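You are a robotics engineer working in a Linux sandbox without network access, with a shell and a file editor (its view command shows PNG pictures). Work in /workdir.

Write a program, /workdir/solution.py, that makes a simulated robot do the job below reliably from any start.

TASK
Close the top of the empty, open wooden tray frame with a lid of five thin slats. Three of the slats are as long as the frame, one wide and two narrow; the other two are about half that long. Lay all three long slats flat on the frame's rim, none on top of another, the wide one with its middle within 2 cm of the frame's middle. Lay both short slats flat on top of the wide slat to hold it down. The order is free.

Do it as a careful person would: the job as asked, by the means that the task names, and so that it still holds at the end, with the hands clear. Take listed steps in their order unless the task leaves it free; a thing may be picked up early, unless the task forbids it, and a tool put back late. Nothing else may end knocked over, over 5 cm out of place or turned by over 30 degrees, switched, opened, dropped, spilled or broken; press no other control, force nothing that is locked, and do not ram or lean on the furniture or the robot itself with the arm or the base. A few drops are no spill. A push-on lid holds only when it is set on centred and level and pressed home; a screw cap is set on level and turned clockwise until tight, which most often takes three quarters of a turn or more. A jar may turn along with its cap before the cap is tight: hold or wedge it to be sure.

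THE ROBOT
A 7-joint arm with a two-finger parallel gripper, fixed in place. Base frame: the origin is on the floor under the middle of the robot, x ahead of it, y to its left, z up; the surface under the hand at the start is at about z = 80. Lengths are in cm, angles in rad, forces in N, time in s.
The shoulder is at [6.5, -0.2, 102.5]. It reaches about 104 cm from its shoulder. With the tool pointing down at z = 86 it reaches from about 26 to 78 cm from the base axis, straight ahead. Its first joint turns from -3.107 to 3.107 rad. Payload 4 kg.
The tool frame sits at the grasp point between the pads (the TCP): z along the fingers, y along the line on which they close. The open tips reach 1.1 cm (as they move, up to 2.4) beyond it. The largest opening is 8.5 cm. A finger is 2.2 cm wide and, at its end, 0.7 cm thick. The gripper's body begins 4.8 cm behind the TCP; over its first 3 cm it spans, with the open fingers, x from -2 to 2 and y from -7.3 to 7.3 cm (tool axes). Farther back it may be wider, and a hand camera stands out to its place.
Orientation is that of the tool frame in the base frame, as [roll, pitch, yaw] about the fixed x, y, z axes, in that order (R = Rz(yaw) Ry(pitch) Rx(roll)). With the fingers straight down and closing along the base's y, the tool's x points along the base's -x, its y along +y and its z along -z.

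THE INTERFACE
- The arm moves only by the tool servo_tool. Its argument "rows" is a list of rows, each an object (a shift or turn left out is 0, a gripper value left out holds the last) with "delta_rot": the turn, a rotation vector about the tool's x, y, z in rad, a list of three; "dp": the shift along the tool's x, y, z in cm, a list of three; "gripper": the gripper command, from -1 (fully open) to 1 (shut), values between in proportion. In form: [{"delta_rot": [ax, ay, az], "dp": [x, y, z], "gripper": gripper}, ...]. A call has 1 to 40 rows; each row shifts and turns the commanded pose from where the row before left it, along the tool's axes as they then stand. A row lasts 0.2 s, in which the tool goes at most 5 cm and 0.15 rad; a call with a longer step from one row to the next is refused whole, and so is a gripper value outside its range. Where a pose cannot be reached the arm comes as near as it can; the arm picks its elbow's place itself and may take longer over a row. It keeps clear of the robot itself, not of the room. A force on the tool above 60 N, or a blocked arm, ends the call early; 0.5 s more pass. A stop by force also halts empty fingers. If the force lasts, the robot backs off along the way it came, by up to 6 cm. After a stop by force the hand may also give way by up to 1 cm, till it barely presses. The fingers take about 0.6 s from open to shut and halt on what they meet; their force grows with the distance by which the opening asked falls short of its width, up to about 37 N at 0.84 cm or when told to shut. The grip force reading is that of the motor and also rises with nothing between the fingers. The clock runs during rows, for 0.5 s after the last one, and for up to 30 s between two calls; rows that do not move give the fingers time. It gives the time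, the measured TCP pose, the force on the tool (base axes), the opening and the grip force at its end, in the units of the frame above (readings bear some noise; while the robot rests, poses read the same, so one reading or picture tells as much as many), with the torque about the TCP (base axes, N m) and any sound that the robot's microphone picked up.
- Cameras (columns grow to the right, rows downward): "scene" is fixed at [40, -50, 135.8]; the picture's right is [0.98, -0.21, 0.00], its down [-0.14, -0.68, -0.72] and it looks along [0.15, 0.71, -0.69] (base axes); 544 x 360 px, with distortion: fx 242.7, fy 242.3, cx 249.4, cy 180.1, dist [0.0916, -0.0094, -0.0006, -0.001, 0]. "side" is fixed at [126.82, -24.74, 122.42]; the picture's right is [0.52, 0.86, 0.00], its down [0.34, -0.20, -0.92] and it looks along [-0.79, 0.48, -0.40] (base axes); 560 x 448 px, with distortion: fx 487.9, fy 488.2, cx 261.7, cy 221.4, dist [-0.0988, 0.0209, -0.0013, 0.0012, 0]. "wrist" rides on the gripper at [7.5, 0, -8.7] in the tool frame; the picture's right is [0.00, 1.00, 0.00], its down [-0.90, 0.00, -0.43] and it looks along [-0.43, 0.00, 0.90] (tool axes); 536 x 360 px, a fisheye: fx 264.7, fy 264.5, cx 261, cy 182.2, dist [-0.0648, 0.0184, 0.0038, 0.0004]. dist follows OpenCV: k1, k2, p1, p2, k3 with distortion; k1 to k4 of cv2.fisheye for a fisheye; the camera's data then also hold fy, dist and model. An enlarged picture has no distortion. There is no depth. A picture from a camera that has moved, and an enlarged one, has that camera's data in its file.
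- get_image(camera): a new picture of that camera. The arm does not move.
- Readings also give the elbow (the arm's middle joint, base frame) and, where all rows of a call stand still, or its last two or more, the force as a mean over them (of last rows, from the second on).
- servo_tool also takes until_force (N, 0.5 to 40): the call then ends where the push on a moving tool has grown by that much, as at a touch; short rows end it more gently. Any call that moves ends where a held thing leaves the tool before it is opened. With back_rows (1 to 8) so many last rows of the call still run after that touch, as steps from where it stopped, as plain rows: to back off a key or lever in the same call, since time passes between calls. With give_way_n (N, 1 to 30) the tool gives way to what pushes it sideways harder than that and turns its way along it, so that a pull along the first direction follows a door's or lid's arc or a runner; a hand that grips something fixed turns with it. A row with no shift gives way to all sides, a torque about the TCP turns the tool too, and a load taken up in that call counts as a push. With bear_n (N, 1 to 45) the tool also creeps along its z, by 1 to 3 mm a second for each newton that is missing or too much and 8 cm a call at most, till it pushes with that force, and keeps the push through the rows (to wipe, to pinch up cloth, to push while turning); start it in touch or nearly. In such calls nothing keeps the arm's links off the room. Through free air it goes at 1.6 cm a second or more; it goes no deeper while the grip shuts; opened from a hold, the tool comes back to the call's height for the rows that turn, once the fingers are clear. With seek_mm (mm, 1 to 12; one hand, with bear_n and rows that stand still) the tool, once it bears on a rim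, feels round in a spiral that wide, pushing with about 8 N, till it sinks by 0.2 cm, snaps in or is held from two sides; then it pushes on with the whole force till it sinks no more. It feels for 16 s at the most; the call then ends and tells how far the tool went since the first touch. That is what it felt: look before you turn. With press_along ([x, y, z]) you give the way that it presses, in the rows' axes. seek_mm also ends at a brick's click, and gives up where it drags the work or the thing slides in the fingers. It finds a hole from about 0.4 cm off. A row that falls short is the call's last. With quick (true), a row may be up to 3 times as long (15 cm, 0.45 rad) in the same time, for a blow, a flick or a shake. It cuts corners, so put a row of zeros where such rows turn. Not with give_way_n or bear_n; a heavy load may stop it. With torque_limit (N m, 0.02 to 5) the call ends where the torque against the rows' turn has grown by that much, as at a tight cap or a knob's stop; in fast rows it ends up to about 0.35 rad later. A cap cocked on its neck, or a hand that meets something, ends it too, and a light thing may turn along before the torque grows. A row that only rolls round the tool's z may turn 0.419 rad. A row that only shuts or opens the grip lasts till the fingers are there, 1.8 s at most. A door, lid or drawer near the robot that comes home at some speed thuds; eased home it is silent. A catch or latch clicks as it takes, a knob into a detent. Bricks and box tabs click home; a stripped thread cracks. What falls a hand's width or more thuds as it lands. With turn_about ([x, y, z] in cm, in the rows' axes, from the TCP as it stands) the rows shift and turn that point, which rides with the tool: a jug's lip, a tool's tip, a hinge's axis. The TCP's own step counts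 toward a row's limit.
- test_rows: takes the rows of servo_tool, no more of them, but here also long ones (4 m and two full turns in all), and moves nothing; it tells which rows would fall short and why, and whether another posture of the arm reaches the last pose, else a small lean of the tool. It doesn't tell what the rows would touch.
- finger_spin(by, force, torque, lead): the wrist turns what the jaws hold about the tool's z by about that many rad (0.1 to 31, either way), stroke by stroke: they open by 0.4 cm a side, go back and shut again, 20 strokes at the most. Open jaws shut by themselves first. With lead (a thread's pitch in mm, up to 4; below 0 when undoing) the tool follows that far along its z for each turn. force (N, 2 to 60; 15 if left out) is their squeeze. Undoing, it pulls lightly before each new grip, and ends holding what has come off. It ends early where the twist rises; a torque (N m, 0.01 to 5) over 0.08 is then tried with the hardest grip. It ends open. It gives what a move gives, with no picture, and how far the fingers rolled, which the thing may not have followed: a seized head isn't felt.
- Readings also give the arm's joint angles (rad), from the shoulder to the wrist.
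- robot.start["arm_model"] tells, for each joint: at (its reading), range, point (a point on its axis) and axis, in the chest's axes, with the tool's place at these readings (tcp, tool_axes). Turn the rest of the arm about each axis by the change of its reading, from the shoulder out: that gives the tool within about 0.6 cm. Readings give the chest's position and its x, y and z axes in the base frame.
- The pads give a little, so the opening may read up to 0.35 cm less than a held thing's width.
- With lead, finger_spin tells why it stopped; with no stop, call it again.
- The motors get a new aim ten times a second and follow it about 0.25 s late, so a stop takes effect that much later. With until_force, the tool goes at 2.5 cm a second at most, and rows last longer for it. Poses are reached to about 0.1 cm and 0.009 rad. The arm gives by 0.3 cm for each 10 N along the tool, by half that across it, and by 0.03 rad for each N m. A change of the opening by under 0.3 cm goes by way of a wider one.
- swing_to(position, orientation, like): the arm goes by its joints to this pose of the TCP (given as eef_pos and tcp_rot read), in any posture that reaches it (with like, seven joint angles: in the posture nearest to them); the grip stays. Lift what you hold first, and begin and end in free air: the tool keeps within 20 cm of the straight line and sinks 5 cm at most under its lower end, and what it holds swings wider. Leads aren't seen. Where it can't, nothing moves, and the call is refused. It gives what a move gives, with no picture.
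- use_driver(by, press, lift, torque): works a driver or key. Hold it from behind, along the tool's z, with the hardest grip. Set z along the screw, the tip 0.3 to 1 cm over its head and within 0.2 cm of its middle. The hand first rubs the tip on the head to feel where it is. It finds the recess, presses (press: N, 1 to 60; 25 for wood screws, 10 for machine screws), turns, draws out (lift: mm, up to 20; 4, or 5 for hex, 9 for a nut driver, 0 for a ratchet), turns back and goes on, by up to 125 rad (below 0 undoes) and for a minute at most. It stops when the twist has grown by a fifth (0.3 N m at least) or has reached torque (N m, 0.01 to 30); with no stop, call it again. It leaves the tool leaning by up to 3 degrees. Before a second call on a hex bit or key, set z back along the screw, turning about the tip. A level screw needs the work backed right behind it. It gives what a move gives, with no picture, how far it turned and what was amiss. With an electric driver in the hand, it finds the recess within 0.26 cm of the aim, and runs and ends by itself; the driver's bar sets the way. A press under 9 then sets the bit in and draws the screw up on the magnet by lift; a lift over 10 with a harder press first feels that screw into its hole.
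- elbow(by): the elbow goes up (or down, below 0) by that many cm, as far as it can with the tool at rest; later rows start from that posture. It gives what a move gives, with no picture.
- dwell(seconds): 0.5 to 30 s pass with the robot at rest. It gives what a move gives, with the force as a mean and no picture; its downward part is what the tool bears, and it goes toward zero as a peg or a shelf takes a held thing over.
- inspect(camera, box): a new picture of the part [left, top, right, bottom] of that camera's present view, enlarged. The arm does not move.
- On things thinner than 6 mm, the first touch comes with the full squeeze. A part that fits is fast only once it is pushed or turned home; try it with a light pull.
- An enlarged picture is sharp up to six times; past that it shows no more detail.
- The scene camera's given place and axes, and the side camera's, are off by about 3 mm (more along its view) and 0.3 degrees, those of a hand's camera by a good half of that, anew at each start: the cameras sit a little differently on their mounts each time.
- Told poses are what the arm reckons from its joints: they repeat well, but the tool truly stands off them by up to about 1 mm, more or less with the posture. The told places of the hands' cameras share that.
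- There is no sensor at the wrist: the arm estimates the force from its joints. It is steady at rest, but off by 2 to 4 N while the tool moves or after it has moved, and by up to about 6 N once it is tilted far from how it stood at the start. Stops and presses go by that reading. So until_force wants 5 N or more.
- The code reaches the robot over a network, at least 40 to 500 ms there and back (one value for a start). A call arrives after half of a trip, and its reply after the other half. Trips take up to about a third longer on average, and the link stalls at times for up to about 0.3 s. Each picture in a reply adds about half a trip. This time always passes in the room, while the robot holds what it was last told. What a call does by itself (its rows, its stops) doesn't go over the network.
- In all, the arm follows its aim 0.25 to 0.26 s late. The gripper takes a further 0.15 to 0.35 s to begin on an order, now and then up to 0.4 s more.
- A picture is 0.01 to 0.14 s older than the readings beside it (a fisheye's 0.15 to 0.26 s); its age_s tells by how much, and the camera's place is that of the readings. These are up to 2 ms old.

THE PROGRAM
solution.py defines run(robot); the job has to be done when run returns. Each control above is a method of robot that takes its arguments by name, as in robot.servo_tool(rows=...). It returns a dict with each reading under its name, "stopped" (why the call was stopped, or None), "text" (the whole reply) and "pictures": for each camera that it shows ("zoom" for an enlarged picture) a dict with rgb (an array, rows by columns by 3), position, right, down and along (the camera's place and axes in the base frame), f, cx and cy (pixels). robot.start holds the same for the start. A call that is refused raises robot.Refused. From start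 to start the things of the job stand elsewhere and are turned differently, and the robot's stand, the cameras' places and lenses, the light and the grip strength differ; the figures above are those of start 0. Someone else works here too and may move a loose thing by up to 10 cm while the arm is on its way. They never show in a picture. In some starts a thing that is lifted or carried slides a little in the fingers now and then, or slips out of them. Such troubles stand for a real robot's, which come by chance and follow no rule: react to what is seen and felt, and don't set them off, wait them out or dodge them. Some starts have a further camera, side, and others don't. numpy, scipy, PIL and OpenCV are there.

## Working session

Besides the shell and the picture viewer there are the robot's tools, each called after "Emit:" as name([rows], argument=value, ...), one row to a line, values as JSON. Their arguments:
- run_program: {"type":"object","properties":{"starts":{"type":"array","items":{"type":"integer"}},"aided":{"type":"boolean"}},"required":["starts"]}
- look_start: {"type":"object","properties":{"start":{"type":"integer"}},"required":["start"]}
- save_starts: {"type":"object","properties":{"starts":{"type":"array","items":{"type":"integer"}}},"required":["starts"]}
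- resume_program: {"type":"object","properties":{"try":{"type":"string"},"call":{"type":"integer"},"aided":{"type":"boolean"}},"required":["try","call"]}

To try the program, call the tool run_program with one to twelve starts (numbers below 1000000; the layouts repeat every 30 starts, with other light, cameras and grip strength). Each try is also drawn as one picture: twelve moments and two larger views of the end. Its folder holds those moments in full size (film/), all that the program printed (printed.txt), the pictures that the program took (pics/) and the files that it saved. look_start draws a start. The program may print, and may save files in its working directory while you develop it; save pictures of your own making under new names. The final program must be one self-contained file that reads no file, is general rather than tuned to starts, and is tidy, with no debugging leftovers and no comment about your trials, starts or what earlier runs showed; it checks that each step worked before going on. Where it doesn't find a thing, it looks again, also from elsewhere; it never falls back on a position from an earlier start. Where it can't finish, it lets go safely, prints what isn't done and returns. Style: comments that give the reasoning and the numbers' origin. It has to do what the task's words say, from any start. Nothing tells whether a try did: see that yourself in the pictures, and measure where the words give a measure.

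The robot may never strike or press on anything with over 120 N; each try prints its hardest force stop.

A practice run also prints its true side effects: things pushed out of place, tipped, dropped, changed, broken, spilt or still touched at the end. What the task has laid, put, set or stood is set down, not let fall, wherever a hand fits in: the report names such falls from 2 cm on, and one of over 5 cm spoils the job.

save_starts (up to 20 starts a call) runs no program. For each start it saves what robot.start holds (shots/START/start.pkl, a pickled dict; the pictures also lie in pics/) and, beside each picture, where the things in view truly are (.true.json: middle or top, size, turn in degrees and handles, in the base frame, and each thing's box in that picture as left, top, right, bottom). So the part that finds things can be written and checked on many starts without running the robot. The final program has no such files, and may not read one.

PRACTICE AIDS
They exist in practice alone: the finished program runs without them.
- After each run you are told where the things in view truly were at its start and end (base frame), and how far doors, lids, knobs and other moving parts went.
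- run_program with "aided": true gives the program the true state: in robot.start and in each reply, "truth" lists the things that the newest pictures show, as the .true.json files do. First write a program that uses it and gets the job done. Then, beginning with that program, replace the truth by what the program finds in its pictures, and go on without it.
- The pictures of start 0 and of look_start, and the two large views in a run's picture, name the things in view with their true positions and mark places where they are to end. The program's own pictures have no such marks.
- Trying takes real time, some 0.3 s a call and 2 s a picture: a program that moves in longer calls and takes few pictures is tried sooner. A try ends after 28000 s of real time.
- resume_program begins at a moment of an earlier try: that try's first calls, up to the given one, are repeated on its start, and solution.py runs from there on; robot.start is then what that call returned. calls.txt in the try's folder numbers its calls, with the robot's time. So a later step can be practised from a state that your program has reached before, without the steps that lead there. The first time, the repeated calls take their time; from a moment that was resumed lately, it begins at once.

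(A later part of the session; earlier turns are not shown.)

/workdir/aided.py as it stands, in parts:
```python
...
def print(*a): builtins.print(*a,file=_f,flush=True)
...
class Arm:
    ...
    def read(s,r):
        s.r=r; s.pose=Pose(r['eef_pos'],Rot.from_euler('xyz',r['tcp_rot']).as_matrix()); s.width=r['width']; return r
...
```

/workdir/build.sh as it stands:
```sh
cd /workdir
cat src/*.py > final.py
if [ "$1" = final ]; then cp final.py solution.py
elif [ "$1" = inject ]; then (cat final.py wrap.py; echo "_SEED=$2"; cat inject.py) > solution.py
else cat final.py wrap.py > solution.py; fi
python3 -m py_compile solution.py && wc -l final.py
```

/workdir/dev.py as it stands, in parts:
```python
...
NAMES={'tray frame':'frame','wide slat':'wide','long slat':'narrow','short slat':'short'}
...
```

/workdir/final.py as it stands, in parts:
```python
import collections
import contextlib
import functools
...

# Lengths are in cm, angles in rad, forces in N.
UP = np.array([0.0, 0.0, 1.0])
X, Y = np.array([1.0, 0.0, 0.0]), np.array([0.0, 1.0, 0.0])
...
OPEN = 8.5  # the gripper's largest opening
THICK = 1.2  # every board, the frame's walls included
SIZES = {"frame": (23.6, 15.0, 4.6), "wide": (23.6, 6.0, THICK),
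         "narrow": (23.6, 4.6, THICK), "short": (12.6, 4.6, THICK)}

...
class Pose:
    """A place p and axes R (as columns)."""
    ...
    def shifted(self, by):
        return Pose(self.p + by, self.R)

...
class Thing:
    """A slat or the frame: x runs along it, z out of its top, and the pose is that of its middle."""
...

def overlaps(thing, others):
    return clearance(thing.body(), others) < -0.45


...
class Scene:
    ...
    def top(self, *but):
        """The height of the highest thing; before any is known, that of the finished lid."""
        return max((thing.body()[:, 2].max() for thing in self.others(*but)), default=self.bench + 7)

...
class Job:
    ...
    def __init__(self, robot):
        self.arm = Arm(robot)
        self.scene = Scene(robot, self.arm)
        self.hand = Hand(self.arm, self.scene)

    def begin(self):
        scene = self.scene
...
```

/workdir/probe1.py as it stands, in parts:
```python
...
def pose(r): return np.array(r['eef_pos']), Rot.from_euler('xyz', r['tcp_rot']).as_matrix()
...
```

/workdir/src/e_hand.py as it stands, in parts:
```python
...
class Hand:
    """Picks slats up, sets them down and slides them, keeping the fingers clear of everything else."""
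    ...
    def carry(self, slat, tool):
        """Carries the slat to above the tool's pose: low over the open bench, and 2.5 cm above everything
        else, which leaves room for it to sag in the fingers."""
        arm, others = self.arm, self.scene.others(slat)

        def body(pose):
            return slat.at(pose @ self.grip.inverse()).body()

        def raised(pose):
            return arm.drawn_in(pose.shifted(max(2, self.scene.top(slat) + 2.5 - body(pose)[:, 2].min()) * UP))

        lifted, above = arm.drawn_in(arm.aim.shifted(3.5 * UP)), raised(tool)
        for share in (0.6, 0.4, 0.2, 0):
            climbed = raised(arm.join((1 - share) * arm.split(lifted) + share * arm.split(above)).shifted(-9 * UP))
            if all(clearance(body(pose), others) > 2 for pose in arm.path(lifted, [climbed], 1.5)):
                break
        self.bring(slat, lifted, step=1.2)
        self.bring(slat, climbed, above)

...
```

Emit:
run_program(starts=[41,55,43], aided=true)

```text
start 41: the program ran to its end; ended at 237 s after 113 calls; force stops 0; side effects: none; picture: runs/016_start41/film.png
truly, at the start (base frame, cm): long slat middle [91.3, 19.0, 80.6], turned 58.0 degrees; tray frame middle [53.7, 39.6, 82.3], turned 135.0 degrees; long slat middle [63.5, 4.7, 80.6], turned 174.0 degrees; wide slat middle [14.1, 44.5, 80.6], turned 135.0 degrees; short slat middle [53.0, 18.3, 80.6], turned 62.0 degrees; short slat middle [32.8, 34.1, 80.6], turned -120.0 degrees; dry leaf middle [45.9, 62.8, 80.5], turned 71.0 degrees; pencil middle [16.3, 79.9, 80.4], turned 138.0 degrees
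truly, at the end (base frame, cm): long slat middle [50.0, 36.0, 85.2], turned -45.0 degrees; tray frame middle [53.7, 39.6, 82.3], turned 135.0 degrees; long slat middle [57.7, 43.3, 85.2], turned 135.0 degrees; wide slat middle [53.7, 39.8, 85.2], turned -45.0 degrees; short slat middle [58.5, 34.9, 86.4], turned -45.0 degrees; short slat middle [49.0, 44.5, 86.4], turned -45.0 degrees; dry leaf middle [62.0, 51.8, 80.3], turned 78.0 degrees; dry leaf middle [60.1, 58.9, 80.5], turned -16.0 degrees; dry leaf middle [45.9, 62.8, 80.5], turned 71.0 degrees; dry leaf middle [82.7, 31.8, 80.2], turned 66.0 degrees; dry leaf middle [72.9, 62.5, 80.4], turned -178.0 degrees; dry leaf middle [84.9, 47.8, 80.5], turned 106.0 degrees; dry leaf middle [58.7, 70.5, 80.2], turned 36.0 degrees; dry leaf middle [74.8, 64.9, 80.7], turned -78.0 degrees; dry leaf middle [70.2, 73.3, 80.3], turned 164.0 degrees; dry leaf middle [77.8, 69.5, 80.4], turned 82.0 degrees
The lid is laid.

start 55: the program ran to its end; ended at 230 s after 113 calls; force stops 0; side effects: none; picture: runs/016_start55/film.png
truly, at the start (base frame, cm): long slat middle [87.3, 16.0, 80.6], turned -107.0 degrees; tray frame middle [64.1, 29.7, 82.3], turned 57.0 degrees; long slat middle [65.3, -7.4, 80.6], turned 100.0 degrees; wide slat middle [25.4, 71.9, 80.6], turned 135.0 degrees; short slat middle [43.9, 11.8, 80.6], turned -99.0 degrees; short slat middle [51.5, 41.6, 80.6], turned -158.0 degrees; dry leaf middle [62.0, 44.7, 80.3], turned 78.0 degrees; dry leaf middle [60.1, 51.9, 80.5], turned -16.0 degrees; dry leaf middle [45.9, 55.7, 80.5], turned 71.0 degrees; dry leaf middle [82.7, 24.7, 80.2], turned 66.0 degrees; dry leaf middle [50.4, 58.7, 80.2], turned 70.0 degrees
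truly, at the end (base frame, cm): long slat middle [59.8, 32.5, 85.2], turned -123.0 degrees; tray frame middle [64.1, 29.7, 82.3], turned 57.0 degrees; long slat middle [68.7, 26.9, 85.2], turned -123.0 degrees; wide slat middle [64.4, 29.9, 85.2], turned 57.0 degrees; short slat middle [60.5, 24.1, 86.4], turned -122.0 degrees; short slat middle [67.6, 35.4, 86.4], turned -122.0 degrees; dry leaf middle [62.0, 44.7, 80.3], turned 78.0 degrees; dry leaf middle [81.0, 24.9, 80.2], turned 81.0 degrees; dry leaf middle [60.1, 51.9, 80.5], turned -16.0 degrees; dry leaf middle [84.9, 40.8, 80.5], turned 106.0 degrees; dry leaf middle [72.9, 55.4, 80.4], turned -178.0 degrees; dry leaf middle [74.8, 57.8, 80.7], turned -78.0 degrees; dry leaf middle [45.9, 55.7, 80.5], turned 71.0 degrees; dry leaf middle [50.4, 58.7, 80.2], turned 70.0 degrees; dry leaf middle [85.3, 56.2, 80.4], turned -55.0 degrees; dry leaf middle [58.7, 63.4, 80.2], turned 36.0 degrees
The lid is laid.

start 43: the program ran to its end; ended at 241 s after 120 calls; force stops 0; side effects: none; picture: runs/016_start43/film.png
truly, at the start (base frame, cm): long slat middle [87.8, 20.8, 80.6], turned -45.0 degrees; tray frame middle [51.8, 27.9, 82.3], turned 152.0 degrees; long slat middle [63.5, -8.1, 80.6], turned -22.0 degrees; wide slat middle [35.2, 68.4, 80.6], turned 135.0 degrees; short slat middle [25.9, 22.6, 80.6], turned 138.0 degrees; short slat middle [17.0, 36.3, 80.6], turned -161.0 degrees; dry leaf middle [58.4, 41.2, 80.3], turned 78.0 degrees; dry leaf middle [56.5, 48.3, 80.5], turned -16.0 degrees; dry leaf middle [42.3, 52.2, 80.5], turned 71.0 degrees; dry leaf middle [46.9, 55.1, 80.2], turned 70.0 degrees; dry leaf middle [79.2, 21.2, 80.2], turned 66.0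 degrees; dry leaf middle [69.4, 51.9, 80.4], turned -178.0 degrees; dry leaf middle [55.2, 59.8, 80.2], turned 36.0 degrees; dry leaf middle [81.4, 37.2, 80.5], turned 106.0 degrees; dry leaf middle [71.3, 54.3, 80.7], turned -78.0 degrees
truly, at the end (base frame, cm): long slat middle [49.5, 23.2, 85.2], turned -28.0 degrees; tray frame middle [51.8, 27.9, 82.3], turned 152.0 degrees; long slat middle [54.2, 32.7, 85.2], turned -28.0 degrees; wide slat middle [51.9, 27.9, 85.2], turned -28.0 degrees; short slat middle [57.7, 24.8, 86.4], turned -28.0 degrees; short slat middle [45.9, 30.9, 86.4], turned 153.0 degrees; dry leaf middle [58.4, 41.2, 80.3], turned 78.0 degrees; dry leaf middle [56.5, 48.3, 80.5], turned -16.0 degrees; dry leaf middle [79.2, 21.2, 80.2], turned 66.0 degrees; dry leaf middle [42.3, 52.2, 80.5], turned 71.0 degrees; dry leaf middle [69.4, 51.9, 80.4], turned -178.0 degrees; dry leaf middle [81.4, 37.2, 80.5], turned 106.0 degrees; dry leaf middle [71.3, 54.3, 80.7], turned -78.0 degrees; dry leaf middle [55.2, 59.8, 80.2], turned 36.0 degrees; dry leaf middle [66.6, 62.7, 80.3], turned 164.0 degrees; dry leaf middle [74.3, 58.9, 80.4], turned 82.0 degrees
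The lid is laid.
```

```bash
cd /workdir && for s in 41 55 43; do grep -m1 -B2 -A12 'SLIDE narrow.* 0.0$\|SLIDE narrow \[.*\] [0-9]* ' runs/016_start$s/trace.txt | cut -c1-170; echo; done
```

```text
  119 STROKE 70.0 59.999999999999986 0.0
  119   GRASP tilt 40 x -1.4 roll 0 open 6.4 h 0.8 stretch 71.9
  119 SLIDE narrow [-0.53 -0.85  0.  ] 5 0.0
  123     #54 rows 14  p [97.6  30.42 84.6 ] w 0.0 F [1.4, 1.0, 2.3] q [ 0.3  1.3 -0.1  0.6  1.   0.2 -1. ] 
  126     #55 rows 9 7 p [97.61 30.4  82.45] w 0.0 F [1.9, 1.1, 2.7] q [ 0.3  1.4 -0.   0.6  1.   0.2 -1. ] 
  130     #56 rows 20 10 p [94.53 25.52 82.55] w 0.0 F [1.7, 1.8, 2.6] q [ 0.5  1.3  0.5  1.   0.8 -0.2 -1.2] 
  131     #57 rows 1  p [94.78 25.91 82.58] w 0.0 F [0.7, 1.5, 2.1] q [ 0.5  1.3  0.4  0.9  0.8 -0.1 -1.2] 
  133     #58 rows 6  p [94.81 25.9  90.2 ] w 0.0 F [0.5, 1.3, 2.0] q [ 0.3  1.1 -0.   0.9  1.1  0.1 -1.2] 
  136     #59 rows 14  p [83.15 15.04 94.73] w 8.53 F [0.5, 0.2, 1.1] q [-0.   1.1 -0.9  0.7  0.9  1.2  0.5] 
  136   PIC 16 find
  136   LOCATE narrow True [88.59 15.01 80.6 ] q 0.87/0.71 n1 err [-0.05  0.1   0.  ] 0.2 tilt 0/0
  136   GRASP tilt 40 x -1.4 roll 0 open 6.4 h 0.8 stretch 71.5
  139     #61 rows 8  p [87.87 13.72 86.54] w 6.45 F [-0.5, 0.5, 2.7] q [-0.2  1.4 -1.2  0.4  0.6  1.1  1. ] 
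  139   PIC 17 pick
  139   CONFIRM True q 0.85/0.64 n1 err [0.   0.09 0.  ] 0.2 tilt 0/0

  117 STROKE 59.0 59.999999999999986 0.0
  117   GRASP tilt 40 x -1.4 roll 0 open 6.4 h 1.1 stretch 71.3
  117 SLIDE narrow [-0.95  0.3   0.  ] 5 0.0
  123     #54 rows 17  p [90.35 14.38 84.48] w 0.0 F [1.0, 0.5, 2.3] q [ 0.2  1.1  0.1  1.3  0.3 -0.3 -0.3] 
  125     #55 rows 9 7 p [90.4  14.46 82.47] w 0.0 F [1.2, -0.9, 2.3] q [ 0.2  1.1  0.1  1.3  0.3 -0.3 -0.3] 
  130     #56 rows 20 10 p [84.87 16.03 82.47] w 0.0 F [2.0, -2.5, 4.6] q [ 0.3  1.   0.2  1.5  0.2 -0.5 -0.3] 
  132     #57 rows 1  p [85.33 15.94 82.44] w 0.0 F [1.3, -2.4, 2.8] q [ 0.3  1.   0.2  1.5  0.2 -0.5 -0.3] 
  134     #58 rows 6  p [85.33 15.93 90.32] w 0.0 F [2.0, -2.2, 2.2] q [ 0.3  0.9  0.2  1.5  0.2 -0.3 -0.3] 
  138     #59 rows 17  p [79.02 17.98 95.22] w 8.51 F [-0.5, -2.1, 1.3] q [ 0.1  1.  -0.5  0.6  0.5  1.3  0.9] 
  138   PIC 16 find
  138   LOCATE narrow True [82.57 17.2  80.6 ] q 0.87/0.75 n1 err [ 0.01 -0.07  0.  ] -0.6 tilt 0/0
  138   GRASP tilt 10 x -2.4 roll 8 open 6.4 h 1.2 stretch 71.9
  140     #61 rows 5  p [81.57 14.89 86.75] w 6.42 F [-1.6, -0.8, 1.8] q [ 0.1  1.3 -0.6  0.3  0.5  1.4  1.1] 
  140   PIC 17 pick
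  140   CONFIRM True q 0.86/0.71 n1 err [-0.02 -0.11  0.  ] -0.6 tilt 0/0

  124 STROKE 65.5 59.999999999999986 0.0
  124   GRASP tilt 20 x -6.8 roll 8 open 6.4 h -1.2 stretch 71.5
  124 SLIDE narrow [-0.71  0.71  0.  ] 7 0.0
  130     #61 rows 17  p [96.82 11.12 84.47] w 0.0 F [-0.7, -8.2, 1.0] q [-0.   1.2 -0.3  1.   0.5 -0.1 -0.2] 
  132     #62 rows 9 7 p [96.89 11.12 82.43] w 0.0 F [-0.2, -6.7, 2.3] q [-0.   1.3 -0.3  1.   0.5 -0.1 -0.2] 
  138     #63 rows 27 10 p [91.41 16.5  82.62] w 0.0 F [1.4, -8.5, 4.7] q [ 0.2  1.1 -0.   1.2  0.3 -0.3 -0.2] 
  139     #64 rows 1  p [91.61 16.34 82.48] w 0.0 F [-0.2, -5.8, 2.7] q [ 0.2  1.1 -0.   1.2  0.3 -0.3 -0.2] 
  141     #65 rows 6  p [91.65 16.26 90.26] w 0.0 F [0.1, -6.4, 0.9] q [ 0.1  1.  -0.1  1.2  0.3 -0.1 -0.2] 
  145     #66 rows 16  p [79.08 22.94 94.84] w 8.47 F [-0.2, -1.8, -0.3] q [ 0.3  1.   0.   0.7 -0.   1.1 -1.1] 
  145   PIC 19 find
  145   LOCATE narrow True [82.83 25.14 80.6 ] q 0.81/0.49 n1 err [ 0.01 -0.05  0.  ] 0.2 tilt 0/0
  145   GRASP tilt 20 x -8.8 roll 4 open 6.4 h -1.2 stretch 71.9
  148     #68 rows 7  p [76.22 30.92 86.68] w 6.4 F [-0.5, -4.2, -1.0] q [ 0.6  1.2  0.2  0.4  0.1  1.4 -1.3] 
  148   PIC 20 pick
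  148   CONFIRM True q 0.82/0.48 n1 err [ 0.06 -0.08  0.  ] 0.3 tilt 0/0
```

```bash
cd /workdir && cat > t14.py <<'E'
exec(open('dev.py').read())
out=[]
for d in sorted(glob.glob('runs/00[89]*/log.pkl')+glob.glob('runs/01*/log.pkl')):
    for i,e in enumerate(pickle.load(open(d,'rb'))):
        if e['tag']!='lay' or not e['truth']: continue
        k,p,R=e['model'][1+e['held']]; th=Thing(k,Pose(p,R))
        T=[t for t in e['truth'] if NAMES.get(t['name'])==k]
        if not T: continue
        t=min(T,key=lambda t:np.linalg.norm(t['centre']-p)); tilt=min(t['tilt'],180-t['tilt']); roll=np.degrees(th.pose.slope)
        pitch=np.sqrt(max(0,tilt**2-roll**2)); dd=(t['centre']-p)@R
        x=((e['p']-p)@R)[0]
        out.append((np.sin(np.radians(pitch))*th.half[0]-dd[2],pitch,dd[2],dd[0],x,d[5:-8],i,k))
out.sort(reverse=True); print(len(out))
for o in out[:12]: print('sag %.1f pitch %.0f dz %.1f dx %.1f grip %.1f'%o[:5],*o[5:])
print()
for o in sorted(out,key=lambda o:-abs(o[3]))[:8]: print('sag %.1f pitch %.0f dz %.1f dx %.1f grip %.1f'%o[:5],*o[5:])
E
python3 t14.py
```

```text
209
sag 2.1 pitch 8 dz -0.5 dx 0.0 grip -2.3 009_start12 12 wide
sag 2.1 pitch 8 dz -0.4 dx -0.1 grip -8.3 015_start33 38 wide
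sag 2.1 pitch 8 dz -0.4 dx -0.1 grip -0.4 009_start8 34 narrow
sag 2.0 pitch 9 dz -0.2 dx -0.0 grip -3.1 009_start24 17 narrow
sag 2.0 pitch 5 dz -1.0 dx -0.0 grip -0.7 009_start13 15 wide
sag 2.0 pitch 5 dz -1.0 dx 0.1 grip -8.8 016_start43 21 narrow
sag 2.0 pitch 9 dz -0.2 dx 0.3 grip -3.4 009_start21 28 narrow
sag 1.9 pitch 8 dz -0.4 dx -0.0 grip -3.1 010_start10 17 narrow
sag 1.9 pitch 7 dz -0.5 dx -0.0 grip -0.4 010_start8 18 narrow
sag 1.7 pitch 5 dz -0.6 dx -0.0 grip 2.0 011_start28 12 narrow
sag 1.6 pitch 5 dz -0.6 dx 0.1 grip -2.0 010_start17 8 narrow
sag 1.2 pitch 8 dz -0.4 dx -0.0 grip -4.0 015_start38 42 short

sag 0.0 pitch 0 dz -0.0 dx -0.5 grip -0.0 015_start36 31 narrow
sag 0.6 pitch 0 dz -0.6 dx 0.4 grip 0.0 009_start25 8 narrow
sag -0.0 pitch 0 dz 0.0 dx 0.4 grip -0.0 009_start3 12 wide
sag -0.1 pitch 0 dz 0.1 dx -0.4 grip 6.0 015_start35 28 wide
sag -0.1 pitch 0 dz 0.1 dx 0.4 grip -0.0 010_start10 12 wide
sag 0.4 pitch 0 dz -0.4 dx 0.3 grip -3.4 009_start13 20 narrow
sag 0.3 pitch 0 dz -0.3 dx 0.3 grip -3.1 010_start25 17 narrow
sag 2.0 pitch 9 dz -0.2 dx 0.3 grip -3.4 009_start21 28 narrow
```

```bash
cd /workdir && python3 - <<'E'
def sub(f,a,b):
    s=open(f).read(); assert s.count(a)==1,(f,a,s.count(a)); open(f,'w').write(s.replace(a,b))
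sub('src/a_geometry.py','''import collections
import contextlib''','''"""Closes a wooden tray frame with a lid of five slats.

The wrist camera finds the frame and the slats by their outlines. The three long slats are laid on the
rim one after the other and slid together; the two short ones go on top of the wide one. Every slat is
looked at just before it is gripped and again once it is laid, and the next step is always chosen from
what was last seen, so a slat that slips or is moved is simply found and laid again.

Lengths are in cm, angles in rad, forces in N, all in the base frame unless said otherwise.
"""
import collections
import contextlib''')
sub('src/a_geometry.py','''# Lengths are in cm, angles in rad, forces in N.
UP =''','''UP =''')
sub('src/a_geometry.py','''THICK = 1.2  # every board, the frame's walls included
SIZES =''','''THICK = 1.2  # every board, the frame's walls included
# Length, width and height of the parts, as measured.
SIZES =''')
sub('src/a_geometry.py','''def overlaps(thing, others):
''','''def overlaps(thing, others):
    """Whether it cuts into one of the others by more than a pose may be off."""
''')
sub('src/e_hand.py','''low over the open bench, and 2.5 cm above everything
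        else, which leaves room for it to sag in the fingers."""''','''low over the open bench, and 3 cm above everything
        else, as a slight turn in the fingers (10 degrees) lets the end of a long slat sag by 2 cm."""''')
sub('src/e_hand.py','self.scene.top(slat) + 2.5 -','self.scene.top(slat) + 3 -')
sub('src/e_hand.py','arm.aim.shifted(3.5 * UP)','arm.aim.shifted(4 * UP)')
sub('src/e_hand.py','''        for share in (0.6, 0.4, 0.2, 0):
            climbed''','''        # The climb is spread over as much of the way as the things in between allow.
        for share in (0.6, 0.4, 0.2, 0):
            climbed''')
sub('src/e_hand.py','others) > 2 for pose','others) > 2.5 for pose')
sub('src/f_job.py','''        self.hand = Hand(self.arm, self.scene)
''','''        self.hand = Hand(self.arm, self.scene)
        self.current = None  # the slat that is being worked on
''')
E
sh build.sh final; awk 'length>120{print FILENAME": "FNR": "length}' src/*.py; python3 -m pyflakes final.py 2>&1 | head; sed -n '/^class Hand/,$p' final.py | sed -n 1,175p
```

```text
1121 final.py
python3.13: No module named pyflakes
class Hand:
    """Picks slats up, sets them down and slides them, keeping the fingers clear of everything else."""

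    def __init__(self, arm, scene):
        self.arm, self.scene = arm, scene
        self.litter = np.zeros((0, 3))
        self.grip = None  # while a slat is held: the tool's pose in the slat's axes

    def clear(self, tool, opening, slat, margin):
        points = tool.apply(hand_points(opening))
        return points[:, 2].min() > self.scene.bench + 0.02 and clearance(points, self.scene.others(slat)) > margin

    def litter_near(self, points):
        """A measure of how much litter lies within 1 cm of the points that are low enough to touch it."""
        points = points[points[:, 2] < self.scene.bench + 2]
        if not len(points) or not len(self.litter):
            return 0
        gaps = cKDTree(points[:, :2]).query(self.litter[:, :2])[0]
        return min(1, (gaps < 1).sum() / 8)  # eight points are half a square cm

    # ---- planning

    def landing(self, slat, grip, places):
        """The tool's pose that sets the slat down on one of the places, and where the slat then lies.
        A roll about its lower edge brings the wrist within reach, or lifts a finger over a neighbour."""
        options = []
        for (cost, place, support), roll in itertools.product(places, np.radians(np.arange(-24, 25, 2))):
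            edge = np.clip(-np.sign(roll) * slat.half[1], *support)
            for half_turn in (Pose(), HALF_TURN):
                tool = place.rolled(roll, [0, edge, -THICK / 2]) @ half_turn @ grip
                if self.arm.reaches(tool.shifted(UP)):
                    options.append((cost + 6 * abs(roll) + 0.3 * abs(self.arm.heading(tool)), tool, place))
        for _, tool, place in sorted(options, key=lambda option: option[0]):
            if self.clear(tool, 2 * slat.half[1] + RELEASE, slat, 0.08):
                return tool, place
        return None

    def grasp(self, slat, pose, places):
        """The best way to take the slat, if it lay at pose, such that it can be set down too:
        (the tool's pose, that pose in the slat's axes, the opening), or None."""
        width, options = 2 * slat.half[1], []
        offsets = [x for x in (0, 2, -2, 4, -4, 6, -6, 8, -8) if abs(x) < slat.half[0] - 2]
        # The lowest corner of the shut fingers stays just above the slat's underside, or higher up
        # where the slat slopes.
        heights = (0.15, 0.55) if pose.slope > 0.05 else (0.15,)
        for tilt, offset, height in itertools.product(np.radians([0, 10, 20, 30, 40]), offsets, heights):
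            # Tilting along the slat brings the wrist nearer.
            axes = DOWN @ turn(tilt * Y)
            tip = np.array([offset, 0, height + 1.1 * np.sin(tilt) - THICK / 2])
            grip = Pose(tip - tip_reach(width) * axes[:, 2], axes)
            # A slight roll gains a little more reach; the slat follows it as the fingers shut.
            for roll, half_turn in itertools.product(np.radians([0, 4, -4, 8, -8]), (Pose(), HALF_TURN)):
                tool = pose.rolled(roll, [0, -np.sign(roll) * width / 2, -THICK / 2]) @ half_turn @ grip
                if self.arm.reaches(tool):
                    for spare, penalty in ((1.8, 0), (1.0, 1.0)):
                        cost = 4 * tilt + 0.25 * abs(offset) + 12 * abs(roll) + 0.3 * abs(self.arm.heading(tool))
                        cost += penalty + 3 * height + 3 * self.litter_near(tool.apply(hand_points(width + spare)))
                        options.append((cost, tool, grip, width + spare))
        lands = functools.lru_cache(None)(lambda grip: self.landing(slat, grip, places))
        for _, tool, grip, opening in sorted(options, key=lambda option: option[0]):
            if self.clear(tool, opening, slat, 0.35) and lands(grip):
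                return tool, grip, opening
        return None

    def stroke(self, slat, way, distance):
        """How to slide a flat slat by distance along the level direction way, with the sides of the
        fingers: (the tool's first and last pose, the opening), or None. Two fingers keep it straight."""
        along, across = np.abs(way @ slat.pose.R)[:2]
        depth, openings = (slat.half[1], (7.5, 4.0)) if across > along else (slat.half[0], (2.0, 0.0))
        outward = slat.pose.p - self.arm.shoulder
        hands = [(opening, np.sign(way @ outward) * way) for opening in openings]
        # Far out, only a shut hand that leans straight away from the robot gets behind the slat.
        for (opening, lean), tilt in itertools.product([*hands, (0.0, outward)], np.radians(np.arange(0, 61, 5))):
            axes = turn(bearing(lean) * UP) @ DOWN @ turn(tilt * Y)
            # The outline of a fingertip, with its lowest point 0.3 above the slat's underside,
            # tells where it meets the slat.
            tip = np.array(list(itertools.product(np.linspace(-1.1, 1.1, 12), (-0.7, 0.7),
                                                  tip_reach(opening) - np.linspace(0, 2, 21)))) @ axes.T
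            height = 0.3 - THICK / 2 - tip[:, 2].min()
            tip = tip[tip[:, 2] + height < THICK / 2] * [1, 1, 0]
            lead = tip[tip @ way > (tip @ way).max() - 0.01].mean(0)
            touch = Pose(slat.pose.p - depth * way - lead + height * UP, axes)
            # A slat that lies askew comes nearer to one of the fingers.
            first = touch.shifted(-(0.8 + (opening / 2 + 1.5) * min(along, across)) * way)
            last = touch.shifted(distance * way)
            tools = [Pose(p, axes) for p in np.linspace(first.p, last.p, 6)]
            if all(self.arm.reaches(tool.shifted(UP)) and self.clear(tool, opening, slat, 0.15) for tool in tools):
                return first, last, opening
        return None

    # ---- acting

    def slide(self, slat, way, distance, stroke):
        arm, (first, last, opening) = self.arm, stroke
        self.scene.travel(first.shifted(2 * UP), opening)
        if not arm.feel(first, 0.4):
            raise Setback("the fingers met something on their way down")
        arm.move(last, step=0.3, touch=10)
        slat.pose = slat.pose.shifted(max(0, distance - (last.p - arm.pose.p) @ way) * way)
        arm.move(arm.aim.shifted(-0.5 * way))

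    def free(self, slat, places):
        """Slides a slat that can't be taken where it lies to the nearest place where it can, keeping off
        the litter and, as the bench's edges aren't known, toward the other things."""
        others = self.scene.others(slat)
        middle = np.mean([thing.pose.p for thing in others], axis=0)
        options = []
        for way, distance in itertools.product((X, -X, Y, -Y), range(3, 20, 2)):
            way = slat.pose.R @ way
            swept = np.vstack([slat.body() + way * gone for gone in range(2, distance + 1)])
            if clearance(swept, others) > 0.5:
                cost = distance + 0.7 * np.linalg.norm(slat.pose.p + distance * way - middle)
                options.append((cost + 15 * self.litter_near(swept), way, distance))
        for _, way, distance in sorted(options, key=lambda option: option[0]):
            stroke = self.stroke(slat, way, distance)
            # A slide may end 1 cm short.
            if stroke and self.grasp(slat, slat.pose.shifted((distance - 1) * way), places):
                return self.slide(slat, way, distance, stroke)
        raise Stuck(f"a {slat.kind} slat lies where the hand can't take it")

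    def pick(self, slat, places):
        arm, scene, doubted = self.arm, self.scene, np.zeros(3)
        for _ in range(6):
            view = scene.find(slat)
            scene.update_near(slat, view)
            self.litter = view.litter(np.array([*slat.pose.p[:2], scene.bench + 0.2]), [slat, *scene.others(slat)])
            grasp = self.grasp(slat, slat.pose, places)
            if not grasp:
                if slat.pose.p[2] > scene.bench + THICK:
                    raise Stuck(f"a {slat.kind} slat has fallen where the hand can't take it")
                self.free(slat, places)
                continue
            tool, grip, opening = grasp
            scene.travel(tool.shifted(4 * UP), opening)
            # The slat may have been moved while the hand came down, so it gets a last look from close by.
            shift = scene.confirm(slat, scene.snap())
            if shift or np.linalg.norm(slat.pose.p - doubted) < 0.5:
                break
            doubted = slat.pose.p
        else:
            raise Setback("the slat was not where it had been seen")
        tool = (shift or Pose()) @ tool
        arm.move(tool.shifted(1.6 * UP), step=1.2)
        if not arm.feel(tool, 0.45):
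            raise Setback("the fingers met something on their way down")
        arm.grip(0)
        if not self.holds(slat):
            arm.grip(opening)
            raise Setback("the fingers missed the slat")
        # Where the hand stopped short, it holds the slat that much higher up.
        self.grip = grip.shifted([0, 0, arm.pose.p[2] - tool.p[2]])

    def holds(self, slat):
        return abs(self.arm.opening - 2 * slat.half[1]) < 0.45  # the pads give by up to 0.35

    def bring(self, slat, *goals, step=3.0):
        """Moves the held slat."""
        try:
            self.arm.move(*goals, step=step, rest=1)
        finally:
            self.track(slat)

    def track(self, slat):
        """Keeps the held slat's pose, or guesses where it lies if it has slipped out."""
        slat.pose = self.arm.pose @ self.grip.inverse()
        if self.arm.lost or not self.holds(slat):
            slat.pose, self.grip = resting(slat, self.scene.others(slat), self.scene.bench).pose, None
            if self.arm.opening > 1:
                self.arm.grip(min(OPEN, self.arm.opening + RELEASE))
            raise Setback("the slat slipped out of the fingers")

    def carry(self, slat, tool):
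        """Carries the slat to above the tool's pose: low over the open bench, and 3 cm above everything
        else, as a slight turn in the fingers (10 degrees) lets the end of a long slat sag by 2 cm."""
        arm, others = self.arm, self.scene.others(slat)
```

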